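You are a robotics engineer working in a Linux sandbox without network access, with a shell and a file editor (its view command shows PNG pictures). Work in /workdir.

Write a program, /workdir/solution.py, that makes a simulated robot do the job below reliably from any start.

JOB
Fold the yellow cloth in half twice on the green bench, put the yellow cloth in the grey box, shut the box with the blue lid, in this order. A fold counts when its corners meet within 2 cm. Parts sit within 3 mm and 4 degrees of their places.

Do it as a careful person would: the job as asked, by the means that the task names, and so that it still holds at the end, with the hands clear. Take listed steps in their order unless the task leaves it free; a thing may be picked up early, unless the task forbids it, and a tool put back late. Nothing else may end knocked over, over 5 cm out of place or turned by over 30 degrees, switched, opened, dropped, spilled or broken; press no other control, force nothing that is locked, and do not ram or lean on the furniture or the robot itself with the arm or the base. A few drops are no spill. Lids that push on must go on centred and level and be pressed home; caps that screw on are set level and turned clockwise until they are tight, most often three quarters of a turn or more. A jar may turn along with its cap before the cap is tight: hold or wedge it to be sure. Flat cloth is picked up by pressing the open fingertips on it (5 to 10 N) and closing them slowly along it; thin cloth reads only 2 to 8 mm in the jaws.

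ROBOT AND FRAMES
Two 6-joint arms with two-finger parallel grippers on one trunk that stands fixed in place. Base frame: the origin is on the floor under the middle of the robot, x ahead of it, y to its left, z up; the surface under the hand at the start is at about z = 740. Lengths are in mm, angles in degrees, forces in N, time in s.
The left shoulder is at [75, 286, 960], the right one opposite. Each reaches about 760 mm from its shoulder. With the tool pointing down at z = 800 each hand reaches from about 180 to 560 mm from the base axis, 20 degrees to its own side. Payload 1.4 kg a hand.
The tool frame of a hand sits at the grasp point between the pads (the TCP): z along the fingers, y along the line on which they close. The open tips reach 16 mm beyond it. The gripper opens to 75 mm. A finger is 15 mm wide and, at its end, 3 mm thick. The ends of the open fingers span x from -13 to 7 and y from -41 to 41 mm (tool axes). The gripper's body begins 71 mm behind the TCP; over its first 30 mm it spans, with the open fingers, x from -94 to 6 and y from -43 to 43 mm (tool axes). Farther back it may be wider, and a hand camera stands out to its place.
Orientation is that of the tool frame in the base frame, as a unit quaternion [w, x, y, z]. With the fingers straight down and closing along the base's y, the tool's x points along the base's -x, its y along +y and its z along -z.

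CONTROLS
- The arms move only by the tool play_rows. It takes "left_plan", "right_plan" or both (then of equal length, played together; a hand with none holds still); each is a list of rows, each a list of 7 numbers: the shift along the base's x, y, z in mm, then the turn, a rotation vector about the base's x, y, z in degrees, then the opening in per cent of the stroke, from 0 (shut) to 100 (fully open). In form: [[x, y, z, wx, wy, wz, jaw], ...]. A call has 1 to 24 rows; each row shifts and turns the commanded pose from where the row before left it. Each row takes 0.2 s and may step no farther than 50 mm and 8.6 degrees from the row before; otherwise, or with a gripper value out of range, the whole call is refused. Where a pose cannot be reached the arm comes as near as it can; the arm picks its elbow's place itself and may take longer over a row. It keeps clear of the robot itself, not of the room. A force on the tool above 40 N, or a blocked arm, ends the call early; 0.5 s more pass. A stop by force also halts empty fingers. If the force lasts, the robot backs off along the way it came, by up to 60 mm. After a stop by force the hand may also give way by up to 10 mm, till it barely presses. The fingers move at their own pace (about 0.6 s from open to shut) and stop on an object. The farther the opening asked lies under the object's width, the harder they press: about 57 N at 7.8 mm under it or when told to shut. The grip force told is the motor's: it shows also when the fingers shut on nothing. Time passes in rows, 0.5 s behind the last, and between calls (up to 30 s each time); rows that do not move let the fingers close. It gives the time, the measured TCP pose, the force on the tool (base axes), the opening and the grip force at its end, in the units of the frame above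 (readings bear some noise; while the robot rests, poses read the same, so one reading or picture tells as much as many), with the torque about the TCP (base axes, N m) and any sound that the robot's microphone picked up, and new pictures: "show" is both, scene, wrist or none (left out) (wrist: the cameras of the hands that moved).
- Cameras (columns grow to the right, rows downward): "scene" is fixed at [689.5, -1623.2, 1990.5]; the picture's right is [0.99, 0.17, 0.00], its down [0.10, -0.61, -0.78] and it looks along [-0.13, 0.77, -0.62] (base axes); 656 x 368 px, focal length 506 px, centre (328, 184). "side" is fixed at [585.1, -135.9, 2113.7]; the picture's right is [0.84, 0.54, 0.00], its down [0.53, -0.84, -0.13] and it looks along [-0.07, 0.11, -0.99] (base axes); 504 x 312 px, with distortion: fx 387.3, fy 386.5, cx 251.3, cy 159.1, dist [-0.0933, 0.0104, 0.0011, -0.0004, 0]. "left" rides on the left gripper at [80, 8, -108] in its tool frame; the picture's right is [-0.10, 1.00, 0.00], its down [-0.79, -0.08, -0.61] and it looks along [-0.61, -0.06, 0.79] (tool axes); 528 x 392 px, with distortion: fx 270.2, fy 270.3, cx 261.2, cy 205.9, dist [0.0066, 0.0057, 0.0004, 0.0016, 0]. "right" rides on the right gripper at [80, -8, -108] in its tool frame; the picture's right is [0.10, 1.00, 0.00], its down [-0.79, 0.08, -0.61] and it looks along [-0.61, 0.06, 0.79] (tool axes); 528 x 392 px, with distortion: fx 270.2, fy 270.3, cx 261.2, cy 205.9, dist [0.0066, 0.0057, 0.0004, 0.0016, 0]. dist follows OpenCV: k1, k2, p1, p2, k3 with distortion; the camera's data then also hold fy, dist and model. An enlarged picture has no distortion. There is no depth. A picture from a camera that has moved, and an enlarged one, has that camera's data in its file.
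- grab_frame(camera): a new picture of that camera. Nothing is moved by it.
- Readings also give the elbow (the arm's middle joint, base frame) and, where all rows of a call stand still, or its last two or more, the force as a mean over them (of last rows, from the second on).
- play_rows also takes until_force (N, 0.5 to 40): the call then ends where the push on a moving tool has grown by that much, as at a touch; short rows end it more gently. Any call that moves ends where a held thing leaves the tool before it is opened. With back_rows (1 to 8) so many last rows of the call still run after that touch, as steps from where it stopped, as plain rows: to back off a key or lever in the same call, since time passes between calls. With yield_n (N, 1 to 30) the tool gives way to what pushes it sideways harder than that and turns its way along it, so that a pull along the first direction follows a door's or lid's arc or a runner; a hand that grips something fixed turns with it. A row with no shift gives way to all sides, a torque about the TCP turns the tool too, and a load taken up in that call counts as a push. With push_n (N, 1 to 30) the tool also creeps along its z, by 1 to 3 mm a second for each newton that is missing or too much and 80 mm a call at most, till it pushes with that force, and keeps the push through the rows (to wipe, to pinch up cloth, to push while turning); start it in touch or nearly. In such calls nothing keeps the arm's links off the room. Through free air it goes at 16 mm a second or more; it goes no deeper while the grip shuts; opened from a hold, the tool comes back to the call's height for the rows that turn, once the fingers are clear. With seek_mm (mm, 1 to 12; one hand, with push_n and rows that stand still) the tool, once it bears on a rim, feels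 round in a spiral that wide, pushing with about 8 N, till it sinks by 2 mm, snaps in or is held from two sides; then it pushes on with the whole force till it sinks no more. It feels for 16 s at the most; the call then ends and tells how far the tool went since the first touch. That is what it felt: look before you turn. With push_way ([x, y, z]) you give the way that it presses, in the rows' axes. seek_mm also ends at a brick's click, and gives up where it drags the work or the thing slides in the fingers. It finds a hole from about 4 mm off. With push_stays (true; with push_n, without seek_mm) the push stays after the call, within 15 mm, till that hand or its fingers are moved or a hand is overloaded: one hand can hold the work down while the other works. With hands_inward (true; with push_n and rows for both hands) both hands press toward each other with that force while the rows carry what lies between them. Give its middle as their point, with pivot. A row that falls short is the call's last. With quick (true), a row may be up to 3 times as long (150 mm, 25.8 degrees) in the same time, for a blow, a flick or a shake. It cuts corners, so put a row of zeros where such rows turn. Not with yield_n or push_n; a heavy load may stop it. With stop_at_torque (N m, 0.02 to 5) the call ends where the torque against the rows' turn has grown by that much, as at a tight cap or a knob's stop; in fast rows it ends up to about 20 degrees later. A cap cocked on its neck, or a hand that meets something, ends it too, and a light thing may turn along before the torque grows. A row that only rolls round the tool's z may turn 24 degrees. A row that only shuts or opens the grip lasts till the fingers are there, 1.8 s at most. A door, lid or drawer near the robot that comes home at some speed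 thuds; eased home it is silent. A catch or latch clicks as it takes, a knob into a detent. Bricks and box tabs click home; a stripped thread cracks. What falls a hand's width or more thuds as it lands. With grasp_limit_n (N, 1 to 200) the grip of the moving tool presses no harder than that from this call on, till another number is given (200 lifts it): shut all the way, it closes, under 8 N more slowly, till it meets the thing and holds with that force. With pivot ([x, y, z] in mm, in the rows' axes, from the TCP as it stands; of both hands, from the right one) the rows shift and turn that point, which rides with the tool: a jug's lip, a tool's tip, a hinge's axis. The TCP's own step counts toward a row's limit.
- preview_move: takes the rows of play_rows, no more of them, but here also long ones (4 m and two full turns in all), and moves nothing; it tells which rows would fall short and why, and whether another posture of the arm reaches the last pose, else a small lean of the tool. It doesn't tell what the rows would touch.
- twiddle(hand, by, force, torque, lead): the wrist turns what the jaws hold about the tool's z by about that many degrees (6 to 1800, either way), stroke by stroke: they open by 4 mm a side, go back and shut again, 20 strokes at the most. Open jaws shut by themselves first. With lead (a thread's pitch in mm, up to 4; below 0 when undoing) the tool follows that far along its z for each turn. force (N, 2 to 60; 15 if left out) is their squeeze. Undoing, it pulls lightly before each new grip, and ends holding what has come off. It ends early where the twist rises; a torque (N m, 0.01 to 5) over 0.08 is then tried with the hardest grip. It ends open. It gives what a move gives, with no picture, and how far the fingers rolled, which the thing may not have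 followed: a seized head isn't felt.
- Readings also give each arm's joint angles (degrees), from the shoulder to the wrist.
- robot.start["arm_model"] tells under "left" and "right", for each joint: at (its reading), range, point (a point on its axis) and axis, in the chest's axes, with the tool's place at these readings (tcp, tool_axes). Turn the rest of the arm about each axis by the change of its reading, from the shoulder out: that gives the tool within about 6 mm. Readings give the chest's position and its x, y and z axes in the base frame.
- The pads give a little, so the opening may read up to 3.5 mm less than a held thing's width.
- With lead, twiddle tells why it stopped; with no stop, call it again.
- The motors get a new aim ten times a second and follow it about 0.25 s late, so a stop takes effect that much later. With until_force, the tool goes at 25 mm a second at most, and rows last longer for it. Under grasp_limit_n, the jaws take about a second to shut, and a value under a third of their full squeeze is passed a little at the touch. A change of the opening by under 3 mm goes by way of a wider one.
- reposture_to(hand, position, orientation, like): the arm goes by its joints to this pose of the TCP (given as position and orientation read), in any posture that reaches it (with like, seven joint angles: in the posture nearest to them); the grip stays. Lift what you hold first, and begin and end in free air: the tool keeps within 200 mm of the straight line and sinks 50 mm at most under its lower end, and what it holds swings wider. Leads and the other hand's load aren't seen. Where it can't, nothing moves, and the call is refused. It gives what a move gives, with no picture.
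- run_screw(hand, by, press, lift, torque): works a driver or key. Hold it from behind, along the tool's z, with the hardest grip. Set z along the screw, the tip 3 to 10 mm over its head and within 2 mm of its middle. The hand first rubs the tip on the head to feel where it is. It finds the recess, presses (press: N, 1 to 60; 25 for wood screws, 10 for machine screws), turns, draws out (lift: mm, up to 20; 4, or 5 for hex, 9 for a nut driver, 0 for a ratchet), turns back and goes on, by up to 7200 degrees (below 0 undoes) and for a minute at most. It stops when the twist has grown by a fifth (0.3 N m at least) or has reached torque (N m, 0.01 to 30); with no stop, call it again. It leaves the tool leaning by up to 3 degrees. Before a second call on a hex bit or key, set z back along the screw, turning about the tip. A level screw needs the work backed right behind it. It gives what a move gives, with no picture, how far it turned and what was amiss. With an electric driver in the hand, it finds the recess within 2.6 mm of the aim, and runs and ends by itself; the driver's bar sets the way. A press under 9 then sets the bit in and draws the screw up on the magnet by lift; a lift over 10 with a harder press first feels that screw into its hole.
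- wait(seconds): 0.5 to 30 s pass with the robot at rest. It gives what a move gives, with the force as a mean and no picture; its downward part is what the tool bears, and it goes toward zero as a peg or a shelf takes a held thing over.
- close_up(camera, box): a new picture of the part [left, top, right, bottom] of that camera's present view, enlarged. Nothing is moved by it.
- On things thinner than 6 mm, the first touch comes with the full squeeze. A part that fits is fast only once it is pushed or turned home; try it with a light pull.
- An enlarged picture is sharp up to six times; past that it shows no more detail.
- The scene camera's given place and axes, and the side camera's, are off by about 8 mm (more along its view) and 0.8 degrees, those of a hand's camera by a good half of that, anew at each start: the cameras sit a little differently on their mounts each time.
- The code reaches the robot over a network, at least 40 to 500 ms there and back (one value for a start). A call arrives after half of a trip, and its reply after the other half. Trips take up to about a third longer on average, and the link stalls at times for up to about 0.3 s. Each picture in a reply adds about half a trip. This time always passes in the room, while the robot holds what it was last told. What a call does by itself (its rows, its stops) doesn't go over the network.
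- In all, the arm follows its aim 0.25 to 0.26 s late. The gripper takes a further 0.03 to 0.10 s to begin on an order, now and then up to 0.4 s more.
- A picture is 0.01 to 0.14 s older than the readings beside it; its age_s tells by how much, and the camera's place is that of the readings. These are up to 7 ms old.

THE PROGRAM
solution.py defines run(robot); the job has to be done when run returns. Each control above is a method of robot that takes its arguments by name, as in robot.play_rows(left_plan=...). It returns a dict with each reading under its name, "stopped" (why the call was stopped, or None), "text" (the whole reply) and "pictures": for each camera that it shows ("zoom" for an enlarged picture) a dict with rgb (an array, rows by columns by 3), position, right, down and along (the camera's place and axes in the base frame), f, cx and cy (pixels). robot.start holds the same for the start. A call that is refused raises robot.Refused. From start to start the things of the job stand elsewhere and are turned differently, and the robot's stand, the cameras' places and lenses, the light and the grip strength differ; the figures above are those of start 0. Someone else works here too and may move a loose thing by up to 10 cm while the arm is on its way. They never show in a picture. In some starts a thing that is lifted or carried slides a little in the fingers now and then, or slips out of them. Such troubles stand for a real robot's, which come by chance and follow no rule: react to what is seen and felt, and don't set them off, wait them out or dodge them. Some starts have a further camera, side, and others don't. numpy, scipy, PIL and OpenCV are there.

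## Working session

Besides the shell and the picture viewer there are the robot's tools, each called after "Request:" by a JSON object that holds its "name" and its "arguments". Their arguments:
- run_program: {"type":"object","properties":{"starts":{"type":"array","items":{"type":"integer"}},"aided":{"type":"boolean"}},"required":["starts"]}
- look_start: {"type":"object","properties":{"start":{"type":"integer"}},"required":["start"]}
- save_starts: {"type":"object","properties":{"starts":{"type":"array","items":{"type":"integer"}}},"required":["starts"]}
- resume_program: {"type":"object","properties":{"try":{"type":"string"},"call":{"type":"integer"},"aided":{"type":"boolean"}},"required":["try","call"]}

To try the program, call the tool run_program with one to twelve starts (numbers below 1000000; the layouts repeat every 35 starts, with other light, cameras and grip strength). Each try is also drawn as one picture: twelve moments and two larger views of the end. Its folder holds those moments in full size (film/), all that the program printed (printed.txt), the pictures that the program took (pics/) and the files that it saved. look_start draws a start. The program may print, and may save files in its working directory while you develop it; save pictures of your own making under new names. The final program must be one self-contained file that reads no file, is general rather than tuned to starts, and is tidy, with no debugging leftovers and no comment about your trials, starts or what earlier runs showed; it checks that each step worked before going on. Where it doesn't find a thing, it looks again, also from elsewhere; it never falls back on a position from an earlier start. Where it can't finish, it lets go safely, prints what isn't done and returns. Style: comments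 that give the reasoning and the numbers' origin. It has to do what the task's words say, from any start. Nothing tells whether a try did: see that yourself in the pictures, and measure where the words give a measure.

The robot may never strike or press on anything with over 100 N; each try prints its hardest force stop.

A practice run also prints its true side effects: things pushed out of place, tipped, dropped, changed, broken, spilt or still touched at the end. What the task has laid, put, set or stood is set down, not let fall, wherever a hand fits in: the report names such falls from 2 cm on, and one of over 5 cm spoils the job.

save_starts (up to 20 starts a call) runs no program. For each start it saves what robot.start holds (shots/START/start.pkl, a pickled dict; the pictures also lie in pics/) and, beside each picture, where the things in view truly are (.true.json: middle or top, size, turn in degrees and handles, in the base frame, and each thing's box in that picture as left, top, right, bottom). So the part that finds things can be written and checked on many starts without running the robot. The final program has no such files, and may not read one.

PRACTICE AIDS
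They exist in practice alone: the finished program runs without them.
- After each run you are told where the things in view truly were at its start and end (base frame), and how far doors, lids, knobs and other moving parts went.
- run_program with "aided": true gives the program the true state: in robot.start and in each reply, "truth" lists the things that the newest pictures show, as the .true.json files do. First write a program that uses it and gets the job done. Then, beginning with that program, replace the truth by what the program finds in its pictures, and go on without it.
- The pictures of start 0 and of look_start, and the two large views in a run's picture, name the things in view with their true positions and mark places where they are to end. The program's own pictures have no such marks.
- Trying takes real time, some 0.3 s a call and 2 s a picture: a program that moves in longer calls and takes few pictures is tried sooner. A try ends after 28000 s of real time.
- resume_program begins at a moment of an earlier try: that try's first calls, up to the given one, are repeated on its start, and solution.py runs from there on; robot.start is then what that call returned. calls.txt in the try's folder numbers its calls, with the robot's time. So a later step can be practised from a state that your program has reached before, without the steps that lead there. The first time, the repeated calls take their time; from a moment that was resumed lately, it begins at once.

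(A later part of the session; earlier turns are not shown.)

```bash
cd /workdir && cat src/b_job.py && cat src/dbg.py dev/e.py dev/x.sh
```

```text
# ----------------------------------------------------------------------------------------- looking

# Views for the calibration, mirrored for the two hands. They differ in distance, yaw and tilt so
# that each joint's error shows apart, and the near ones have cloth behind the fingertips.
# (target ahead of the cloth's middle, target to the hand's side, distance, yaw, tilt, ahead)
SURVEY = [(0, 120, 380, -10, 0, 18), (0, 120, 330, -95, 0, 20), (60, 130, 260, 45, -10, 15),
          (40, 90, 230, -25, 20, 31), (-90, 160, 260, -50, 0, 15)]
SEARCH = [(400, 150), (600, 150), (400, 400), (600, 400)]  # Mirrored, these views cover the bench.


def view_from(rig, goals):
    """Takes the hands to their viewpoints, where there are any, lets them come to rest and looks."""
    goals = {arm: goal for arm, goal in goals.items() if goal is not None}
    if goals:
        jaw = min(arm.jaw if arm.holds() else STROKE for arm in goals)
        rig.swing(goals, jaw)
        rig.hold(list(goals), [jaw])
    return [rig.look(arm) for arm in goals]


def search(rig, finder):
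    """Looks all over the bench, first with the fixed cameras, till the finder gives something."""
    views = rig.look_fixed()
    for x, y in SEARCH:
        found = finder(views)
        if found is not None:
            return found
        views += view_from(rig, {arm: viewpoint(arm, np.array([x, arm.side * y, rig.bench]), 400, 0)
                                 for arm in rig.arms})
    return finder(views)


def map_bench(rig, views, least):
    """Notes the free bench, and the box and the lid where they show with this score."""
    rig.chart(views)
    for slab in (BOX, LID):
        rig.places[slab.name] = spot_slab(views, slab, rig.bench + slab.top, least) or rig.places[slab.name]


def survey(rig):
    """Finds the flat cloth, calibrates the arms on it and gives its outline."""
    for _ in range(3):
        corners = search(rig, lambda views: find_cloth(views, rig.bench))
        if corners is None:
            raise Trouble("the cloth is not to be seen")
        views = []
        for forward, outward, distance, yaw, tilt, ahead in SURVEY:
            views += view_from(rig, {arm: viewpoint(arm, corners.mean(axis=0) + [forward, arm.side * outward, 0],
                                                    distance, arm.side * yaw, tilt, ahead) for arm in rig.arms})
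        corners = find_cloth(views, rig.bench)
        if corners is None or len({view.arm for view in views}) < 2:
            continue
        sheet, agreed = calibrate(rig.arms, views, corners)
        if agreed:
            rig.bench = sheet.middle[2]
            for view in views:
                view.place, view.axes = view.arm.camera(view.angles)
            map_bench(rig, views, 0.25)
            rig.places["cloth"], rig.size = sheet.middle, sheet.lengths.mean()
            return sheet
        for arm in rig.arms:
            arm.errors = ERROR_MEAN.copy()
    raise Trouble("the pictures of the cloth do not agree")


def inspect(rig):
    """The cloth's outline as both hands see it from above; looks again if it lies off the middle."""
    for _ in range(3):
        middle = rig.places["cloth"]
        views = view_from(rig, {arm: viewpoint(arm, middle + [0, arm.side * 120, 0], 350, -65 * arm.side, ahead=19)
                                for arm in rig.arms})
        map_bench(rig, views, 0.45)
        corners = find_cloth(views, rig.bench)
        if corners is None:
            corners = search(rig, lambda views: find_cloth(views, rig.bench))
            if corners is None:
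                break
            rig.places["cloth"] = corners.mean(axis=0)
            continue
        sheet = trace_sheet(views, corners, 10.0)  # A crease stands about 10 mm high.
        rig.places["cloth"] = sheet.middle
        note("inspect", np.round(sheet.corners[:, :2]).tolist(), sheet.lengths, sheet.warp()); draw(rig, views, sheet, "inspect")  #D
        if np.linalg.norm(sheet.middle - middle) < 50:
            return sheet
    raise Trouble("the cloth is not to be seen")


def locate(rig, slab, arm):
    """The pose of the box or lid as one hand's camera sees it from above, and that view."""
    for _ in range(4):
        guess = rig.places[slab.name] or search(rig, lambda views: spot_slab(views, slab, rig.bench + slab.top))
        if guess is None:
            break
        views = view_from(rig, {arm: viewpoint(arm, guess[0], 310, 0, -10, 21)})
        for view in views: keep(view.rgb, "locate")  #D
        pose = rig.places[slab.name] = spot_slab(views, slab, guess[0][2]) if views else None
        if pose is not None and np.linalg.norm(pose[0] - guess[0]) < 40:
            pose, sides = trace_slab(views, slab, pose, [10, 10, 1.5, 0.2, 0.2, 5])
            if sides >= 3:
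                rig.chart(views)
                rig.places[slab.name] = pose
                return pose, views[0]
    raise Trouble(f"the {slab.name} is not to be seen")


def lies_still(views, sheet):
    """Whether the cloth is still there: no bench shows just inside its outline."""
    points = np.array([sheet.on_edge(k, share) - 9 * sheet.normals[k] + 2 * UP
                       for k in range(4) for share in np.linspace(0.1, 0.9, 9)])
    return sum(view.at(view.green, view.pixels(points)).sum() for view in views) < 3


def flaps(rig, arm, inward, way):
    """How far the cloth reaches to either side of a hand's pinch, where its end is in sight.

    It is measured along a line that passes the fingers at the offset `inward`."""
    start = arm.tip() * [1, 1, 0] + UP * (rig.bench + 2) + inward
    view, steps, lengths = rig.look(arm), np.arange(40, 200, 1.0), []
    for sign in (-1, 1):
        pixels = view.pixels(start + np.outer(steps, sign * way))
        cloth = np.nonzero(view.at(view.yellow, pixels))[0]
        if len(cloth) and view.at(view.green, pixels[cloth[-1]:cloth[-1] + 12]).any():
            lengths.append(steps[cloth[-1]])
    return lengths


def edge_shift(view, point, inward, half, height):
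    """How far inward of a point the cloth's outline passes, or None where it is not seen there."""
    seen = view.on_level(view.cloth_border(1), point[2] + height) - point
    seen = seen[(np.abs(seen @ np.cross(UP, inward)) < half) & (np.abs(seen @ inward) < 16)]
    return np.median(seen @ inward) if len(seen) >= 8 else None


def cloth_points(view, height):
    """Where the cloth's pixels lie if they are at this height."""
    rows, columns = np.nonzero(ndimage.binary_opening(view.yellow, iterations=2))
    return view.on_level(np.c_[columns, rows], height)


def loose_corners(rig, arm, near, axes, tilt):
    """The packet's loose corners that show, the top one first, from `near` along the two axes.

    The camera looks from the packet's open side, from where the layers' edges stand out."""
    goal = viewpoint(arm, near, 200, np.clip(bearing(near - arm.base) - 100 * arm.side, -115, 115), tilt, 18)
    if goal is None:
        raise Trouble("the corners of the cloth are out of sight")
    view = view_from(rig, {arm: goal, **{other: rig.home(other) for other in rig.arms if other is not arm}})[0]
    steps = np.arange(-50, 50, 0.25)
    grid = near + np.stack(np.meshgrid(steps, steps), -1) @ axes
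    pixels = np.clip(view.pixels(grid), 0, view.rgb.shape[1::-1])
    window = np.r_[pixels.min(axis=0), pixels.max(axis=0)].round().astype(int).tolist()
    zoom = View(rig.robot.close_up(camera=arm.name, box=window)["pictures"]["zoom"], arm)
    flat = cv2.remap(zoom.rgb, np.float32(zoom.pixels(grid).reshape(*grid.shape[:2], 2)), None,
                     cv2.INTER_LINEAR, borderMode=cv2.BORDER_REPLICATE)
    corners = layer_corners(flat, steps)
    tips_picture(flat, corners)  #D
    if arm.side < 0: ev_add(view.rgb[:260, 60:400])  #D
    if corners is None:
        raise Trouble("the corners of the cloth are not where they were")
    return corners


def box_stands(rig, box):
    """Whether the box is still there, under the lid that hides it from the right hand.

    The left hand looks at its wall: no bench may show where that should be, and no box before it."""
    yaw = wrap(bearing(box[1][:, 0]), 90)
    left = heading(yaw + 90)
    foot = box[0] + BOX.half * left - BOX.top * UP + np.outer(np.linspace(-80, 80, 9), heading(yaw))
    views = view_from(rig, {rig.left: viewpoint(rig.left, foot[4], 400, -80, 35)})
    for view in views: keep(view.rgb, "stands"); note("stands", view.at(view.green, view.pixels(foot + 12 * UP)).sum(), view.at(view.grey, view.pixels(foot + 15 * left)).sum(), view.pixels(foot[::4]).round().tolist())  #D
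    rig.travel({rig.left: rig.home(rig.left)})
    if FAKE == 2: globals().update(FAKE=0); return False  #D
    return not any(view.at(view.green, view.pixels(foot + 12 * UP)).any()
                   or view.at(view.grey, view.pixels(foot + 15 * left)).any() for view in views)




import pickle, builtins, time
np.set_printoptions(precision=1,suppress=True,linewidth=220,legacy='1.25')
_LOG=open('log.txt','w'); _N=[0]; _T={}
def note(*a): builtins.print(*[round(float(x),2) if isinstance(x,(float,np.floating)) else x for x in a],file=_LOG,flush=True)
def keep(rgb,tag):
    _N[0]+=1; cv2.imwrite(f'z{_N[0]:02d}_{tag}.png',rgb[...,::-1])
def show(rig,tag,arms=None,goal=None):
    for a in arms or rig.arms:
        g=''
        if goal: G=goal[a]; g=('err',a.tip()-G[0],turn_vector(a.pose()[1]@G[1].T))
        note(tag,a.name[0],rig.reply['time_s'],a.tip(),*g,'F',a.force,'w',a.width)
def truth(rig,tag):
    r=rig.robot.grab_frame(camera='right')
    for t in r.get('truth',[]):
        if t['name'] in('blue lid','grey box'): note('  truth',tag,t['name'],t['centre'],t['yaw'],t['tilt'],t['foot_top_z'])
def draw(rig,views,sheet,tag,marks=(),size=220):
    c=sheet.middle; g=np.stack(np.meshgrid(np.arange(size,-size,-1.),np.arange(size,-size,-1.),2.0,indexing='ij'),-1)[:,:,0]+c
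    for v in views:
        px=v.pixels(g).reshape(2*size,2*size,2).astype(np.float32)
        im=cv2.remap(v.rgb,px[...,0],px[...,1],cv2.INTER_CUBIC)
        P=lambda p:(int(size-(p[1]-c[1])),int(size-(p[0]-c[0])))
        for k in range(4):
            for t in np.linspace(0,1,21): cv2.circle(im,P(sheet.on_edge(k,t)),1,(255,0,0),-1)
        for m in marks: cv2.circle(im,P(m),3,(0,0,255),-1)
        keep(im,tag+'_'+(v.arm.name[0] if v.arm else 'f'))
class Counter:
    def __init__(s,robot): s._r=robot; s.n=0; s.t=0
    def __getattr__(s,k):
        v=getattr(s._r,k)
        if callable(v) and k!='Refused':
            def f(**kw):
                s.n+=1; r=v(**kw); s.t=r.get('time_s',s.t)
                for t in r.get('truth',[]):
                    if 'centre' in t:
                        o=_T.get(t['name'])
                        if o is None or np.linalg.norm(np.array(o)-t['centre'])>(1.5 if t['name']=='grey box' else 8):
                            note('  [moved]',s.n,s.t,t['name'],t['centre'],t.get('yaw','')); _T[t['name']]=t['centre']
                snd=[l for l in r.get('text','').split('\n') if 'sound' in l or 'heard' in l]
                if snd: note('  [sound]',s.n,s.t,snd)
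                return r
            return f
        return v
def begin(rig):
    rig.start0=rig.robot.start; rig.robot=Counter(rig.robot); note('cameras',rig.fixed)
LAYOUTS={0: [379.0, -26.0, 392.0, 344.0], 1: [479.0, -72.0, 436.0, 246.0], 2: [447.0, -26.0, 412.0, 326.0], 3: [392.0, 21.0, 432.0, 356.0], 4: [375.0, 2.0, 519.0, 420.0], 5: [485.0, -31.0, 489.0, 315.0], 6: [558.0, -131.0, 626.0, 242.0], 7: [515.0, -38.0, 479.0, 251.0], 8: [514.0, -42.0, 570.0, 317.0], 9: [396.0, -46.0, 459.0, 301.0], 10: [380.0, -56.0, 454.0, 301.0], 11: [448.0, -67.0, 377.0, 327.0], 12: [458.0, -19.0, 472.0, 371.0], 13: [426.0, -17.0, 504.0, 355.0], 14: [416.0, -40.0, 440.0, 389.0], 15: [434.0, -15.0, 448.0, 346.0], 16: [424.0, -136.0, 404.0, 256.0], 17: [499.0, -89.0, 532.0, 323.0], 18: [547.0, -85.0, 544.0, 221.0], 19: [464.0, -10.0, 498.0, 382.0], 20: [449.0, 33.0, 538.0, 372.0], 21: [493.0, -42.0, 443.0, 329.0], 22: [412.0, -37.0, 371.0, 266.0], 23: [369.0, -37.0, 507.0, 324.0], 24: [454.0, -19.0, 629.0, 313.0], 25: [417.0, -14.0, 407.0, 409.0], 26: [469.0, -140.0, 509.0, 220.0], 27: [583.0, 47.0, 559.0, 362.0], 28: [524.0, 39.0, 567.0, 370.0], 29: [447.0, -70.0, 516.0, 322.0], 30: [489.0, -28.0, 411.0, 296.0], 31: [427.0, -10.0, 512.0, 299.0], 32: [478.0, -69.0, 513.0, 307.0], 33: [400.0, 29.0, 527.0, 418.0], 34: [455.0, -25.0, 583.0, 277.0]}
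_E=[]
def which(robot):
    if 'truth' not in robot.start: return -1
    t={k['name']:k for k in robot.start['truth']}; c=[*t['yellow cloth']['centre'][:2],*t['blue lid']['centre'][:2]]
    return min(LAYOUTS,key=lambda n:np.abs(np.array(LAYOUTS[n])-c).sum())
def rect(rig,arm,C,u,w,half,step,z=3,sharp=True):
    """rectified close-up round C; picture up = u, picture left = w"""
    v=View(rig.start0['pictures'][arm.name],arm); px=v.pixels([C+a*half*u+b*half*w for a in(-1,1) for b in(-1,1)])
    box=np.r_[np.maximum(px.min(0)-2,0),np.minimum(px.max(0)+2,[528,392])].astype(int).tolist(); n=int(2*half/step)
    if box[2]-box[0]<12 or box[3]-box[1]<12: return np.zeros((n,n,3),np.uint8)
    z_=View(rig.robot.close_up(camera=arm.name,box=box)['pictures']['zoom'],arm)
    ax=half-step*np.arange(n); g=C+ax[:,None,None]*u+ax[None,:,None]*w+z*UP
    px=z_.pixels(g).reshape(n,n,2).astype(np.float32); im=cv2.remap(z_.rgb,px[...,0],px[...,1],cv2.INTER_CUBIC)
    im=np.clip(im.astype(np.float32)*2.4-1.4*cv2.GaussianBlur(im,(0,0),5),0,255).astype(np.uint8)
    for a in np.arange(5,2*half,10):
        for b in np.arange(5,2*half,10): i,j=int(a/step),int(b/step); im[i:i+2,j:j+2]=(255,0,0)
    return im
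def ev_add(im):
    _E.append(cv2.resize(im,(int(300*im.shape[1]/im.shape[0]),300),interpolation=cv2.INTER_AREA)); cv2.imwrite('ev.png',np.hstack(_E)[...,::-1])
def cz(rig,arm,C,mm):
    v=View(rig.start0['pictures'][arm.name],arm); c=v.pixels(C)[0]; r=mm*v.focal/np.linalg.norm(C-v.place)
    box=[int(max(0,c[0]-r)),int(max(0,c[1]-r)),int(min(528,c[0]+r)),int(min(392,c[1]+r))]
    if box[2]-box[0]<12 or box[3]-box[1]<12: return ev_add(np.zeros((300,300,3),np.uint8))
    pic=rig.robot.close_up(camera=arm.name,box=box)['pictures']['zoom']; im=pic['rgb']; w=View(pic,arm)
    im=np.clip(im.astype(np.float32)*2.4-1.4*cv2.GaussianBlur(im,(0,0),5),0,255).astype(np.uint8)
    L=int(20*w.focal/np.linalg.norm(C-w.place)); im[-14:-10,10:10+L]=(255,0,0); ev_add(im)
def overhead(rig,M,tag):
    p=rig.start0['pictures']['side']; c=View(p).pixels(M)[0]; r=135*p['f']/np.linalg.norm(M-p['position'])
    v=View(rig.robot.close_up(camera='side',box=[int(c[0]-r),int(c[1]-r),int(c[0]+r),int(c[1]+r)])['pictures']['zoom'])
    ax=110-.5*np.arange(440); g=M+ax[:,None,None]*AHEAD+ax[None,:,None]*heading(90)+8*UP
    px=v.pixels(g).reshape(440,440,2).astype(np.float32); cv2.imwrite(f'o_{tag}.png',cv2.remap(v.rgb,px[...,0],px[...,1],cv2.INTER_CUBIC)[...,::-1])
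def low_view(rig,a,C,direction,dist=170,high=85,mm=42):
    best=None
    for dd in (0,8,16,24,32):
      d=direction+dd*(1 if direction<-90 else 0)*a.side
      for yaw in d+np.array([0,15,-15,25,-25,32,-32]):
        for tilt in (30,20,38,10,0):
            rot=hand_axes(yaw,tilt); cam=C*[1,1,0]+UP*(rig.bench+high)-dist*heading(d); tip=cam+rot@(TIP-a.mount[0])
            if tip[2]<rig.bench+32: cam=cam+UP*(rig.bench+32-tip[2]); tip=cam+rot@(TIP-a.mount[0])
            l=(C-cam)@(rot@a.mount[1]); u,v=l[:2]/l[2]
            if l[2]>0 and abs(u)<.72 and -.55<v<.1 and a.reaches(tip,rot,4):
                c=dd*2+cam[2]-rig.bench-high
                if best is None or c<best[0]: best=c,tip,rot
    if best is None: return ev_add(np.zeros((300,450,3),np.uint8))
    g={a:best[1:]}; rig.travel(raised(g,50),75); rig.move([g],90)
    v=View(rig.start0['pictures'][a.name],a); c=v.pixels(C+10*UP)[0]; r=mm*v.focal/((C-v.place)@v.axes[:,2])*1.2
    box=[int(max(0,c[0]-r)),int(max(0,c[1]-r)),int(min(528,c[0]+r)),int(min(392,c[1]+r))]
    w=View(rig.robot.close_up(camera=a.name,box=box)['pictures']['zoom'],a)
    s=unit(C+10*UP-w.place); R=unit(np.cross(s,UP)); U=np.cross(R,s); st=.18
    g_=C+10*UP+(mm-st*np.arange(int(2*mm/st)))[None,:,None]*-R+(27-st*np.arange(300))[:,None,None]*U
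    px=w.pixels(g_).reshape(*g_.shape[:2],2).astype(np.float32); im=cv2.remap(w.rgb,px[...,0],px[...,1],cv2.INTER_CUBIC)
    im=np.clip(im.astype(np.float32)*2.6-1.6*cv2.GaussianBlur(im,(0,0),6),0,255).astype(np.uint8)
    for k in range(0,im.shape[1]-2,1):
        if int(k*st/10)!=int((k+1)*st/10): im[-12:,k:k+2]=(255,0,0); im[:6,k:k+2]=(255,0,0)
    cv2.putText(im,f'{bearing(s):.0f} {np.degrees(np.arcsin(-s[2])):.0f}',(im.shape[1]-90,24),0,.6,(255,255,255),1)
    ev_add(im); rig.move([raised(g,60)],90)
def over_tile(rig,M,u,w,half=32,step=.4):
    p=rig.start0['pictures']['side']; c=View(p).pixels(M)[0]; r=80*p['f']/np.linalg.norm(M-p['position'])
    v=View(rig.robot.close_up(camera='side',box=[int(c[0]-r),int(c[1]-r),int(c[0]+r),int(c[1]+r)])['pictures']['zoom'])
    G=lambda M,h,st:(M+(h-st*np.arange(int(2*h/st)))[:,None,None]*u+(h-st*np.arange(int(2*h/st)))[None,:,None]*w+3*UP)
    g=G(M,55,1.); y=v.at(v.yellow,v.pixels(g)).reshape(g.shape[:2]); pts=g[y]
    if len(pts): M=M+(np.percentile((pts-M)@u,99)-14)*u+(np.percentile((pts-M)@w,99)-14)*w
    g=G(M,half,step); px=v.pixels(g).reshape(*g.shape[:2],2).astype(np.float32); im=cv2.remap(v.rgb,px[...,0],px[...,1],cv2.INTER_CUBIC)
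    return np.clip(im*3.5-2.5*cv2.GaussianBlur(im,(0,0),4),0,255).astype(np.uint8)
def tz(rig, arm, C=None, mm=42):
    C = arm.tip() * [1, 1, 0] + (rig.bench + 8) * UP if C is None else C
    v=View(rig.start0['pictures'][arm.name],arm); c=v.pixels(C)[0]; r=mm*v.focal/((C-v.place)@v.axes[:,2])
    pic=rig.robot.close_up(camera=arm.name,box=[int(max(0,c[0]-r)),int(max(0,c[1]-r*.75)),int(min(528,c[0]+r)),int(min(392,c[1]+r*.75))])['pictures']['zoom']; im=pic['rgb']
    im=np.clip(im.astype(np.float32)*2.6-1.6*cv2.GaussianBlur(im,(0,0),5),0,255).astype(np.uint8); ev_add(im[::-1,::-1])
def ez(rig,arm,w=95):
    v=View(rig.start0['pictures'][arm.name],arm); c=v.pixels(arm.tip())[0]
    pic=rig.robot.close_up(camera=arm.name,box=[int(c[0]-w),int(max(0,c[1]-w*1.3)),int(c[0]+w),int(min(392,c[1]+w*0.7))])['pictures']['zoom']
    ev_add(pic['rgb'])
DIAG=-15; FAKE=0; WHOLE=0; HANG_ROLL=0
def setup(rig):
    robot=rig.robot; begin(rig); V=VAR.get(which(robot),{}); globals().update({**VAR.get('all',{}),**V}); note('VAR',V)
def stop_note(self,commands):
    note("STOPPED", self.reply["time_s"], [k.replace("out of reach, approached as far as the arm can","short")[:105] for k in self.reply["text"].split("\n") if not re.match("(left|right|chest|time)[_ ][a-z_ ]*:|stops so|.*joints allow", k)], [a.width for a in commands])
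class Done(BaseException): pass
def stage(rig,n,x): pass
def sharp(im,s=3): return np.clip(im*3.-2.*cv2.GaussianBlur(im,(0,0),s),0,255).astype(np.uint8)
def dotted(im,n=50):
    for k in range(n//2,im.shape[0],n):
        for j in range(n//2,im.shape[1],n): im[k:k+3,j:j+3]=(255,0,0)
    return im
def whole(rig,M):
    overhead(rig,M,'e'); ev_add(sharp(cv2.imread('o_e.png')[...,::-1]))
def homes(rig): rig.swing({b:rig.home(b) for b in rig.arms})
def top_view(rig,C,yaw=30):
    a=rig.right
    rig.travel({a:viewpoint(a,C,220,yaw,-18,18)},75); rig.hold([a],[75])
    ev_add(rect(rig,a,C,AHEAD,heading(90),37.5,.25,5))
def tips_image(flat,c):
    f=flat.astype(np.float32); g=f[...,0]+f[...,1]; m=cv2.erode((f[...,0]-f[...,2]>max(15,.3*np.percentile(f[...,0]-f[...,2],90))).astype(np.float32),np.ones((5,5)))
    a,b=(cv2.GaussianBlur(g*m,(0,0),s)/(cv2.GaussianBlur(m,(0,0),s)+1e-6) for s in (1.5,10))
    im=np.dstack([np.clip(170+(a/(b+1e-6)-1)*1500,0,255)*m+60*(1-m)]*3).astype(np.uint8)
    for i,t in enumerate([] if c is None else c): cv2.circle(im,(int((t[0]+50)*4),int((t[1]+50)*4)),8,(255,0,0) if i==0 else (0,255,0),2)
    im=np.ascontiguousarray(im.transpose(1,0,2)[::-1,::-1]); im[10:13,10:90]=255
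    if c is not None: cv2.putText(im,f'{spread(c):.0f}',(10,385),0,1.2,(255,255,0),2)
    return im
def spread(c): return max([np.linalg.norm(a-b) for a in c for b in c],default=0)
def tips_picture(flat,c):
    keep(flat,'tips'); ev_add(tips_image(flat,c))
    if c is not None: note('tips',f'all {spread(c):.0f} low {spread(c[1:]):.0f}',np.round(c).astype(int).tolist())
def box_tips(rig):
    a=rig.right; box,view=locate(rig,BOX,a); B=box[0]-41*UP; R=turn(UP*wrap(bearing(box[1][:,0]),90))
    rows,columns=np.nonzero(ndimage.binary_opening(view.yellow,iterations=1))
    seen=(view.on_level(np.c_[columns,rows],B[2]+4)-B)@R
    reach=seen@heading(45); top=seen[reach>np.percentile(reach,99.9)].mean(0); C=B+R@(top*[1,1,0]-[5,5,-3])
    whole_=rect(rig,a,B,R[:,0],R[:,1],105,.5)
    loose_corners(rig,a,C,R[:,0],-8); ev_add(whole_)
def stage(rig,n,s):
    if n==4 and not WHOLE: raise Done
# usage: x.sh exp.py 'VAR dict'
cd /workdir; echo "VAR=$2" > dev/_p.py; cat src/a_base.py src/b_job.py src/c_cloth.py src/d_lid.py src/dbg.py dev/_p.py $1 dev/wrap.py > solution.py; python3 -m py_compile solution.py; python3 -m pyflakes solution.py 2>/dev/null | grep -v "multiple\|unused\|redefinition"; date
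```

```bash
cd /workdir && sed -n 1,470p src/a_base.py
```

```text
"""Fold the yellow cloth in half twice, put it in the grey box and shut the box with the blue lid.

The arms' readings are some millimetres and degrees off, so both hand cameras first look at the
flat cloth from several sides, and the arms' errors are fitted till all those views agree.

Each fold is made the way a towel is folded: the hands pinch the cloth at the two ends of the
crease, lift it so that the halves hang face to face, and lay it down while drawing it along.
The right hand then takes the packet by its closed side and trails it into the box, and sets the
lid on by its knob. A lid on the far left is first passed to the middle by the left hand.

Every round of a step begins by looking, so that it checks the round before it and takes up
whatever has slipped or been moved meanwhile.

Lengths are in mm, angles in degrees, forces in N, all in the base frame. A pose is a pair
(place, rotation matrix); for a hand, the place is that of the fingertips unless said otherwise.
"""
import math
import re
from collections import namedtuple

import cv2
import numpy as np
from scipy import ndimage
from scipy.spatial.transform import Rotation

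UP = np.array([0.0, 0.0, 1.0])
AHEAD = np.array([1.0, 0.0, 0.0])
DOWN = np.diag([-1.0, 1.0, -1.0])  # The tool's axes with the fingers down, closing along y.

# The gripper, from the robot's description; points are in tool axes.
STROKE = 75.0
EMPTY = 0.8  # Shut on nothing it reads under 0.5, on cloth 2 or more.
TIP = np.array([4.0, 0.0, 16.0])  # Midway between the fingertips.
APEX = np.array([7.0, 38.5, 14.0])  # The end of an open finger, as the hand camera sees it.
# Cross sections of the hand and its camera: z, least x, greatest x, least half width.
HULL = [(16, -13, 7, 0), (-12, -35, 15, 10), (-40, -60, 22, 20), (-71, -94, 30, 43), (-101, -94, 105, 43)]

JOINTS = [0, 1, 3, 4, 5, 6]  # Of the seven angles read, the third is always zero.
# N m per radian: the torque that a joint reads over the angle by which it trails its command.
STIFFNESS = np.array([80.0, 80.0, 80.0, 10.0, 10.0, 10.0])
# What is unknown about an arm: six joint offsets, the sag of the three pitch joints (degrees per
# N m), shift and turn of the camera on its mount, and the shift of the arm's base. The sigmas add
# up to the stated 2 to 6 degrees at the tool, and 4 mm and half a degree at the camera.
ERROR_MEAN = np.r_[np.zeros(6), 0.04, 0.06, 0.45, np.zeros(9)]
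ERROR_SIGMA = np.r_[1.5, 1.5, 1.5, 3, 3, 3, 0.03, 0.04, 0.2, 4, 4, 8, 0.5, 0.5, 0.5, 15, 15, 15]
PLAY = np.array([0.2, 0.15, 0.15, 0.25, 0.25, 0.3])  # Backlash: differs from picture to picture.
# Ways to give in where a pose is out of reach, least first: (size, outward tilt, twist).
EASINGS = sorted((math.hypot(tilt, twist), tilt, twist) for tilt in range(-30, 55, 5) for twist in range(0, 40, 6))

EDGE_TERMS = 5  # Sine terms for one wavy edge of the cloth.
# A map of all the bench that the arms reach, about as fine as a pixel of the fixed cameras.
CELL = 4.0
GRID = np.stack(np.meshgrid(np.arange(140, 900, CELL), np.arange(-640, 640, CELL), 0.0, indexing="ij"), -1)[:, :, 0]

# Box and lid are rounded squares, sized as the cameras measure them: half the side, corner radius,
# depth of the outer wall, height of the top when on the bench, and height of the knob above that.
Slab = namedtuple("Slab", "name colour half radius depth top knob")
LID = Slab("lid", "blue", 102.0, 10.0, 3.0, 9.0, 26.0)
BOX = Slab("box", "grey", 100.0, 9.0, 45.0, 45.0, 0.0)
KNOB = 13.0  # Half the knob's width.
BOX_FLOOR = 4.0  # Its thickness.
HAND_ROOM = 54.0  # How far from the box's middle the fingertips can work without the hand meeting a wall.


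class Trouble(Exception):
    """A round of a step did not work."""


# ---------------------------------------------------------------------------------------- geometry

def turn(degrees):
    return cv2.Rodrigues(np.radians(np.asarray(degrees, float)))[0]


def turn_vector(matrix):
    return np.degrees(Rotation.from_matrix(matrix).as_rotvec())


def unit(v):
    return np.asarray(v, float) / np.linalg.norm(v)


def heading(degrees):
    return np.array([np.cos(np.radians(degrees)), np.sin(np.radians(degrees)), 0.0])


def bearing(v):
    return np.degrees(np.arctan2(v[1], v[0]))


def wrap(degrees, period=360.0):
    return (degrees + period / 2) % period - period / 2


def between(a, b, t):
    return a[0] + t * (b[0] - a[0]), turn(t * turn_vector(b[1] @ a[1].T)) @ a[1]


def hand_axes(yaw=0.0, tilt=0.0):
    """Fingers down, their tips swung out by `tilt` towards the heading `yaw`, closing across it."""
    return turn([0, 0, yaw]) @ turn([0, -tilt, 0]) @ DOWN


def fit(blocks, mean, sigma, scales):
    """Gauss-Newton with a Gaussian prior. A block is (residual function, indices of its unknowns).

    Each pass weighs the residuals by a Cauchy loss of the next scale: wide ones first pull the fit
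    in from afar, narrow ones then shut out the outliers."""
    x = np.array(mean, float)
    weight = 1.0 / np.asarray(sigma, float) ** 2
    for scale in scales:
        normal, slope = np.diag(weight), weight * (x - mean)
        for function, index in blocks:
            own = x[index]
            miss = function(own)
            if len(miss) == 0:
                continue
            jac = np.array([function(own + 1e-3 * e) - miss for e in np.eye(len(own))]).T / 1e-3
            trust = 1.0 / (1.0 + (miss / scale) ** 2)
            normal[np.ix_(index, index)] += jac.T @ (jac * trust[:, None])
            slope[index] += jac.T @ (trust * miss)
        x -= np.linalg.solve(normal, slope)
    return x


# ---------------------------------------------------------------------------------------- the arms

class Arm:
    """One arm: its kinematics, its fitted errors and its latest readings."""

    def __init__(self, name, start):
        self.name = name
        self.side = 1 if name == "left" else -1
        model, chest = start["arm_model"][name], np.array(start["chest position"])
        self.zero = np.array(model["at"])[JOINTS]
        self.limits = np.array(model["range"])[JOINTS]
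        self.points = np.array(model["point"])[JOINTS] + chest
        self.axes = np.array([unit(a) for a in np.array(model["axis"])[JOINTS]])
        self.tool = (np.array(model["tcp"]) + chest,
                     Rotation.from_matrix(np.array(model["tool_axes"]).T).as_matrix())
        self.base = self.points[0]
        # With the upper arm upright, the forearm level and the hand down, the links can be read off.
        place, rot, points, _ = self.chain(np.array([0, 0, 90, 90, 90, 0]))
        self.shoulder = points[1] - self.base
        self.wrist = rot.T @ (np.array([points[5][0], place[1], points[4][2]]) - place)
        forearm = points[3] - points[2]
        self.lengths = points[2][2] - points[1][2], np.linalg.norm(forearm), points[3][2] - points[4][2]
        self.crook = math.atan2(forearm[2], forearm[0])
        self.errors = ERROR_MEAN.copy()
        self.trim = np.zeros(6)  # Added to the commanded angles to make up for friction on the spot.
        self.read(start)
        self.command = self.chain(self.angles)[:2]  # The TCP pose to which the next row is added.
        self.adrift = True  # Whether the robot's own commanded pose may differ from that.
        self.jaw = self.width
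        place, axes = camera_pose(start["pictures"][name])
        self.mount = (self.command[1].T @ (place - self.command[0]), self.command[1].T @ axes)

    def read(self, reply):
        self.angles = np.array(reply[self.name + "_joint angles"])[JOINTS]
        self.width = reply[self.name + "_gripper_width"]
        self.force = np.array(reply[self.name + "_ft_force"])  #D

    def holds(self):
        return self.width > max(EMPTY, self.jaw + 1)

    def chain(self, angles):
        """The TCP's place and axes at these angles, and a point and the axis of each joint."""
        rot, shift, points, axes = np.eye(3), np.zeros(3), [], []
        for point, axis, angle in zip(self.points, self.axes, angles - self.zero):
            points.append(rot @ point + shift)
            axes.append(rot @ axis)
            rot = rot @ turn(axis * angle)
            shift = points[-1] - rot @ point
        return rot @ self.tool[0] + shift, rot @ self.tool[1], np.array(points), np.array(axes)

    def moments(self, angles):
        """Gravity's torque on the pitch joints. Rough weights will do, as the sag per N m is fitted."""
        place, rot, points, axes = self.chain(angles)
        masses = [(2, points[2], 9.0), (3, points[3], 8.0), (6, place + rot @ [-40, 0, -120], 12.0)]
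        return np.array([sum(np.cross(at - points[j], -UP * newtons) @ axes[j] / 1000
                             for link, at, newtons in masses if link > j) for j in (1, 2, 3)])

    def slack(self, angles, errors=None, moments=None):
        """How far the true joint angles lie from those read."""
        errors = self.errors if errors is None else errors
        moments = self.moments(angles) if moments is None else moments
        return errors[:6] + np.r_[0, errors[6:9] * moments, 0, 0]

    def pose(self):
        """Where the fingertips truly are."""
        place, rot = self.chain(self.angles + self.slack(self.angles))[:2]
        return place + self.errors[15:] + rot @ TIP, rot

    def tip(self):
        return self.pose()[0]

    def lens(self, errors):
        """The camera's pose in the tool frame."""
        return self.mount[0] + self.mount[1] @ errors[9:12], self.mount[1] @ turn(errors[12:15])

    def camera(self, angles, errors=None, moments=None, play=0.0):
        """The camera's true pose at these readings."""
        errors = self.errors if errors is None else errors
        place, rot = self.chain(angles + self.slack(angles, errors, moments) + play)[:2]
        offset, axes = self.lens(errors)
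        return place + errors[15:] + rot @ offset, rot @ axes

    def solve(self, tip, rot, margin=0.0):
        """True joint angles for a pose, elbow up, or None if they come within `margin` of a limit.

        The first joint swings the arm's plane through the wrist; the next three pitch in that plane."""
        wrist = tip - self.errors[15:] + rot @ (self.wrist - TIP) - self.base
        swing = math.atan2(wrist[1], wrist[0])
        cos, sin = math.cos(swing), math.sin(swing)
        x, _, z = (np.array([[cos, sin, 0], [-sin, cos, 0], [0, 0, 1]]) @ rot).T
        pitch = math.atan2(z[0], z[2]) % (2 * math.pi)
        level = np.array([math.cos(pitch), 0, -math.sin(pitch)])
        roll = math.atan2(x @ [-z[1] * math.sin(pitch), math.hypot(z[0], z[2]), -z[1] * math.cos(pitch)], x @ level)
        upper, fore, link = self.lengths
        out = math.hypot(wrist[0], wrist[1]) - self.shoulder[0] - link * math.sin(pitch)
        high = wrist[2] - self.shoulder[2] - link * math.cos(pitch)
        bend = (out ** 2 + high ** 2 - upper ** 2 - fore ** 2) / (2 * upper * fore)
        if abs(bend) > math.cos(math.radians(3 * margin)):
            return None
        bend = math.acos(bend)
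        lift = math.atan2(out, high) - math.atan2(fore * math.sin(bend), upper + fore * math.cos(bend))
        elbow = bend + self.crook
        angles = np.degrees([-self.side * swing, lift, elbow, pitch - lift - elbow,
                             math.pi / 2 + self.side * math.asin(z[1]), -self.side * roll])
        inside = (angles > self.limits[:, 0] + margin).all() and (angles < self.limits[:, 1] - margin).all()
        return angles if inside else None

    def reaches(self, tip, rot, margin=6.0):
        """Whether the joints allow a pose, with camera and palm outside the zone that the robot
        keeps free round its shoulders and trunk."""
        place = tip - rot @ TIP
        camera, palm = place + rot @ self.mount[0] - self.base, place - 160 * rot[:, 2]
        clear = (camera[0] > 138 or camera[2] > 50) and palm[0] > (252 if abs(palm[1]) < 200 else 225)
        return clear and self.solve(tip, rot, margin) is not None

    def ease(self, tip, rot):
        """The reachable axes nearest to the wanted ones, and how far they differ."""
        swing = bearing(tip - self.base)
        back = -np.sign(wrap(bearing(-rot[:, 0]) - swing))
        for cost, tilt, twist in EASINGS:
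            axes = turn(heading(swing - 90) * tilt) @ turn(UP * back * twist) @ rot
            if self.reaches(tip, axes):
                return axes, cost
        return rot, np.inf

    def aim(self, tip, rot):
        """What the joints must read for the fingertips to be truly in this pose."""
        angles = self.solve(tip, rot)
        if angles is None:
            raise Trouble(f"the {self.name} hand cannot reach {np.round(tip)}")
        return angles - self.slack(angles)

    def order(self, tip, rot, push=None):
        """The TCP pose to command. The joints are springs, so a force is had by bending them."""
        angles = self.aim(tip, rot)
        if push is not None:
            points, axes = self.chain(angles)[2:]
            angles = angles + np.degrees(np.cross(axes, tip - points) @ push / 1000 / STIFFNESS)
        return self.chain(angles + self.trim)[:2]


def eased(poses):
    """Here and below, `poses` maps one or both arms to a pose; `stations` is a list of such."""
    return {arm: (tip, arm.ease(tip, rot)[0]) for arm, (tip, rot) in poses.items()}


def shifted(poses, shift):
    return {arm: (tip + shift, rot) for arm, (tip, rot) in poses.items()}


def raised(poses, height):
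    return eased(shifted(poses, UP * height))


def hull(stations, jaw):
    """Points on the outside of the hands at these stations."""
    local = np.array([(x, sign * max(half, jaw / 2 + 4), z) for z, low, high, half in HULL
                      for x in np.linspace(low, high, 5) for sign in (-1, 0, 1)]) - TIP
    return np.vstack([tip + local @ rot.T for poses in stations for tip, rot in poses.values()])


def viewpoint(arm, target, distance, yaw, tilt=0.0, ahead=22.0):
    """A pose from which the hand camera sees the target `ahead` degrees off the tool's z, or None.

    The picture spans 2 to 74 degrees, and the fingers come into it at 33."""
    outward = heading(bearing(target - arm.base))
    for spare in (20, 0):
        for extra in range(0, 60, 5):
            rot = turn(np.cross(outward, UP) * extra) @ hand_axes(yaw, tilt)
            sight = rot @ [-np.sin(np.radians(ahead)), 0, np.cos(np.radians(ahead))]
            tip = target - distance * sight + rot @ (TIP - arm.mount[0])
            if arm.reaches(tip, rot) and arm.reaches(tip + spare * outward, rot):
                return tip, rot
    return None


# ---------------------------------------------------------------------------------------- pictures

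def camera_pose(picture):
    axes = np.c_[picture["right"], picture["down"], picture["along"]]
    return np.array(picture["position"], float), Rotation.from_matrix(axes).as_matrix()


class View:
    """A picture, its camera and its colour masks. A hand camera's pose comes from its fitted arm."""

    def __init__(self, picture, arm=None):
        self.rgb = picture["rgb"]
        self.arm = arm
        self.angles = None if arm is None else arm.angles.copy()
        self.place, self.axes = camera_pose(picture) if arm is None else arm.camera(arm.angles)
        self.focal = picture["f"]
        # The given centre counts from the picture's corner, array indices from the first pixel's middle.
        self.matrix = np.array([[picture["f"], 0, picture["cx"] - 0.5],
                                [0, picture.get("fy", picture["f"]), picture["cy"] - 0.5], [0, 0, 1]])
        self.dist = np.array(picture.get("dist", np.zeros(5)), float)
        # The four colours lie far apart in hue, so the bands are wide enough for any cast or shadow.
        hsv = cv2.cvtColor(cv2.GaussianBlur(self.rgb, (0, 0), 0.7), cv2.COLOR_RGB2HSV).astype(int)
        hue, sat, val = 2 * hsv[..., 0], hsv[..., 1], hsv[..., 2]
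        self.yellow = (hue > 32) & (hue < 70) & (sat > 145) & (val > 35)
        self.green = (hue > 80) & (hue < 190) & (sat > 45) & (val > 18)
        self.blue = (hue > 205) & (hue < 250) & (sat > 80) & (val > 40)
        self.grey = (sat < 60) & (val > 55) & ~self.green

    def rays(self, pixels):
        """Sight lines in the camera's axes."""
        if len(pixels) == 0:
            return np.zeros((0, 3))
        flat = cv2.undistortPoints(np.array(pixels, float).reshape(-1, 1, 2), self.matrix, self.dist)
        return np.c_[flat.reshape(-1, 2), np.ones(len(pixels))]

    def on_level(self, pixels, z):
        """Where the sight lines meet the level plane at this height."""
        rays = self.rays(pixels) @ self.axes.T
        return self.place + rays * ((z - self.place[2]) / np.minimum(rays[:, 2:], -1e-3))

    def pixels(self, points):
        """Where points show; those behind or far beside the camera land well off the picture."""
        local = (np.asarray(points, float).reshape(-1, 3) - self.place) @ self.axes
        flat = local[:, :2] / np.maximum(local[:, 2:], 1e-6)
        ahead = (local[:, 2] > 1) & (np.abs(flat).max(axis=1) < 1.5)
        x, y = np.where(ahead[:, None], flat, 0.0).T
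        k1, k2, p1, p2, k3 = self.dist
        r2 = x * x + y * y
        radial = 1 + r2 * (k1 + r2 * (k2 + r2 * k3))
        bent = np.c_[x * radial + 2 * p1 * x * y + p2 * (r2 + 2 * x * x),
                     y * radial + p1 * (r2 + 2 * y * y) + 2 * p2 * x * y]
        return np.where(ahead[:, None], bent * np.diag(self.matrix)[:2] + self.matrix[:2, 2], -1e4)

    def at(self, image, pixels, order=0):
        pixels = np.asarray(pixels)
        return ndimage.map_coordinates(image, [pixels[..., 1], pixels[..., 0]], order=order)

    def border(self, mask, shade, every):
        """Points, to a fraction of a pixel, where a mask meets the green bench.

        Only edges with bench beyond them count, so whatever hides a part of the thing adds none.
        The edge lies where a sharp step has the same area as the blurred profile of `shade`."""
        labels, _ = ndimage.label(mask)
        mask = mask & (np.bincount(labels.ravel())[labels] > 300)
        contours = cv2.findContours(mask.astype(np.uint8), cv2.RETR_EXTERNAL, cv2.CHAIN_APPROX_NONE)[0]
        if not contours:
            return np.zeros((0, 2))
        pixels = np.vstack([c[::every, 0] for c in contours])
        pixels = pixels[((pixels > 6) & (pixels < np.array(mask.shape[::-1]) - 7)).all(axis=1)]
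        slope = np.dstack(np.gradient(cv2.GaussianBlur(mask.astype(np.float32), (0, 0), 2))[::-1])
        out = -slope[pixels[:, 1], pixels[:, 0]]
        out /= np.linalg.norm(out, axis=1, keepdims=True) + 1e-9
        bare = self.at(self.green, pixels + 5 * out) & self.at(self.green, pixels + 3 * out)
        pixels, out = pixels[bare], out[bare]
        steps = np.arange(-4, 4.01, 0.25)
        profile = self.at(shade, pixels[:, None] + steps[:, None] * out[:, None], 1)
        high, low = profile[:, :4].mean(axis=1), profile[:, -4:].mean(axis=1)
        share = np.clip((profile - low[:, None]) / (high - low + 1e-6)[:, None], 0, 1)
        return pixels + out * (0.25 * share.sum(axis=1) - 4.125)[:, None]

    def yellowness(self):
        return self.rgb.astype(np.float32) @ np.float32([1.0, 0.3, -0.8])

    def cloth_border(self, every):
        return self.border(self.yellow, self.yellowness(), every)

    def slab_border(self, slab):
        lack_of_green = self.rgb.astype(np.float32) @ np.float32([0.5, -1.0, 0.5])
        return self.border(getattr(self, slab.colour), lack_of_green, 3)


def finger_apexes(view):
    """Pixels of the two open fingers' ends, each only where cloth lies behind it.

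    They tie the camera to the fingertips, which is what counts when a pinch is aimed."""
    arm, found = view.arm, {}
    shade = view.yellowness()
    for sign in (1, -1):
        local = (APEX * [1, sign, 1] - arm.mount[0]) @ arm.mount[1]
        u, v = np.round(view.matrix @ local / local[2])[:2].astype(int)
        left, top = u - 40, v - 35  # 35 pixels are 19 mm there, over four times the mount's error.
        patch, cloth = shade[top:v + 35, left:u + 40], view.yellow[top:v + 35, left:u + 40]
        if cloth.mean() < 0.3:
            continue
        bright, dark = np.median(patch[cloth]), np.percentile(patch, 2)
        fine = cv2.resize(patch, None, fx=4, fy=4, interpolation=cv2.INTER_LINEAR)
        labels, _ = ndimage.label(fine < (bright + dark) / 2)
        lowest = labels[-1][labels[-1] > 0]  # The finger is the dark shape that comes in from below.
        if len(lowest) == 0:
            continue
        rows, columns = np.nonzero(labels == np.bincount(lowest).argmax())
        end = rows < rows.min() + 8
        apex = np.array([left + (columns[end].mean() + 0.5) / 4 - 0.5, top + rows.min() / 4 - 0.5])
        around = np.linspace(np.pi, 2 * np.pi, 9)
        backed = view.at(view.yellow, apex + 6 * np.c_[np.cos(around), np.sin(around)]).all()
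        if backed and rows.min() > 8 and np.ptp(columns[end]) < 40:
            found[sign] = apex
    return found


class Sheet:
    """The outline of the cloth as it lies: four corners, anticlockwise, and four wavy edges."""

    def __init__(self, corners, bows):
        self.corners, self.bows = corners, bows
        self.middle = corners.mean(axis=0)
        self.edges = np.roll(corners, -1, axis=0) - corners
        self.lengths = np.linalg.norm(self.edges, axis=1)
        self.normals = np.cross(self.edges, UP) / self.lengths[:, None]

    def facing(self, way):
        """The edge that faces most nearly this way."""
        return int(np.argmax(self.normals @ way))

    def on_edge(self, k, share=0.5):
        bow = self.bows[k] @ np.sin(np.pi * share * (1 + np.arange(EDGE_TERMS)))
        return self.corners[k] + share * self.edges[k] + bow * self.normals[k]

    def ahead(self):
        """The cloth's axis that points away from the robot, from all four edges."""
        far = self.facing(AHEAD)
        return unit(sum(turn(90 * k * UP) @ self.normals[far - k] for k in range(4)))

    def warp(self):
        """Which way the edges are bowed on the whole, and how far; even terms average to nothing."""
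        bulges = self.bows[:, ::2] @ (2 / np.pi / np.arange(1, EDGE_TERMS + 1, 2))
        return bulges @ self.normals / 2


def outline_miss(points, corners, bows):
    """How far points lie outside an outline, and the normal of the edge that is nearest to each."""
    nearest, miss, normals = np.full(len(points), 1e9), np.zeros(len(points)), np.zeros((len(points), 2))
    for k in range(4):
        edge = corners[(k + 1) % 4] - corners[k]
        length = np.linalg.norm(edge)
        normal = np.array([edge[1], -edge[0]]) / length
        along = (points - corners[k]) @ edge / length ** 2
        within = np.clip(along, 0, 1)
        off = (points - corners[k]) @ normal - np.sin(np.pi * np.outer(within, 1 + np.arange(EDGE_TERMS))) @ bows[k]
        distance = np.hypot(off, (along - within) * length)
        closer = distance < nearest
        nearest[closer], miss[closer], normals[closer] = distance[closer], np.copysign(distance, off)[closer], normal
    return miss, normals


def find_cloth(views, bench):
    """Rough corners, anticlockwise, from a vote of all views on the map of the bench; or None."""
    votes = np.zeros(GRID[..., 0].size, int)
    for view in views:
```

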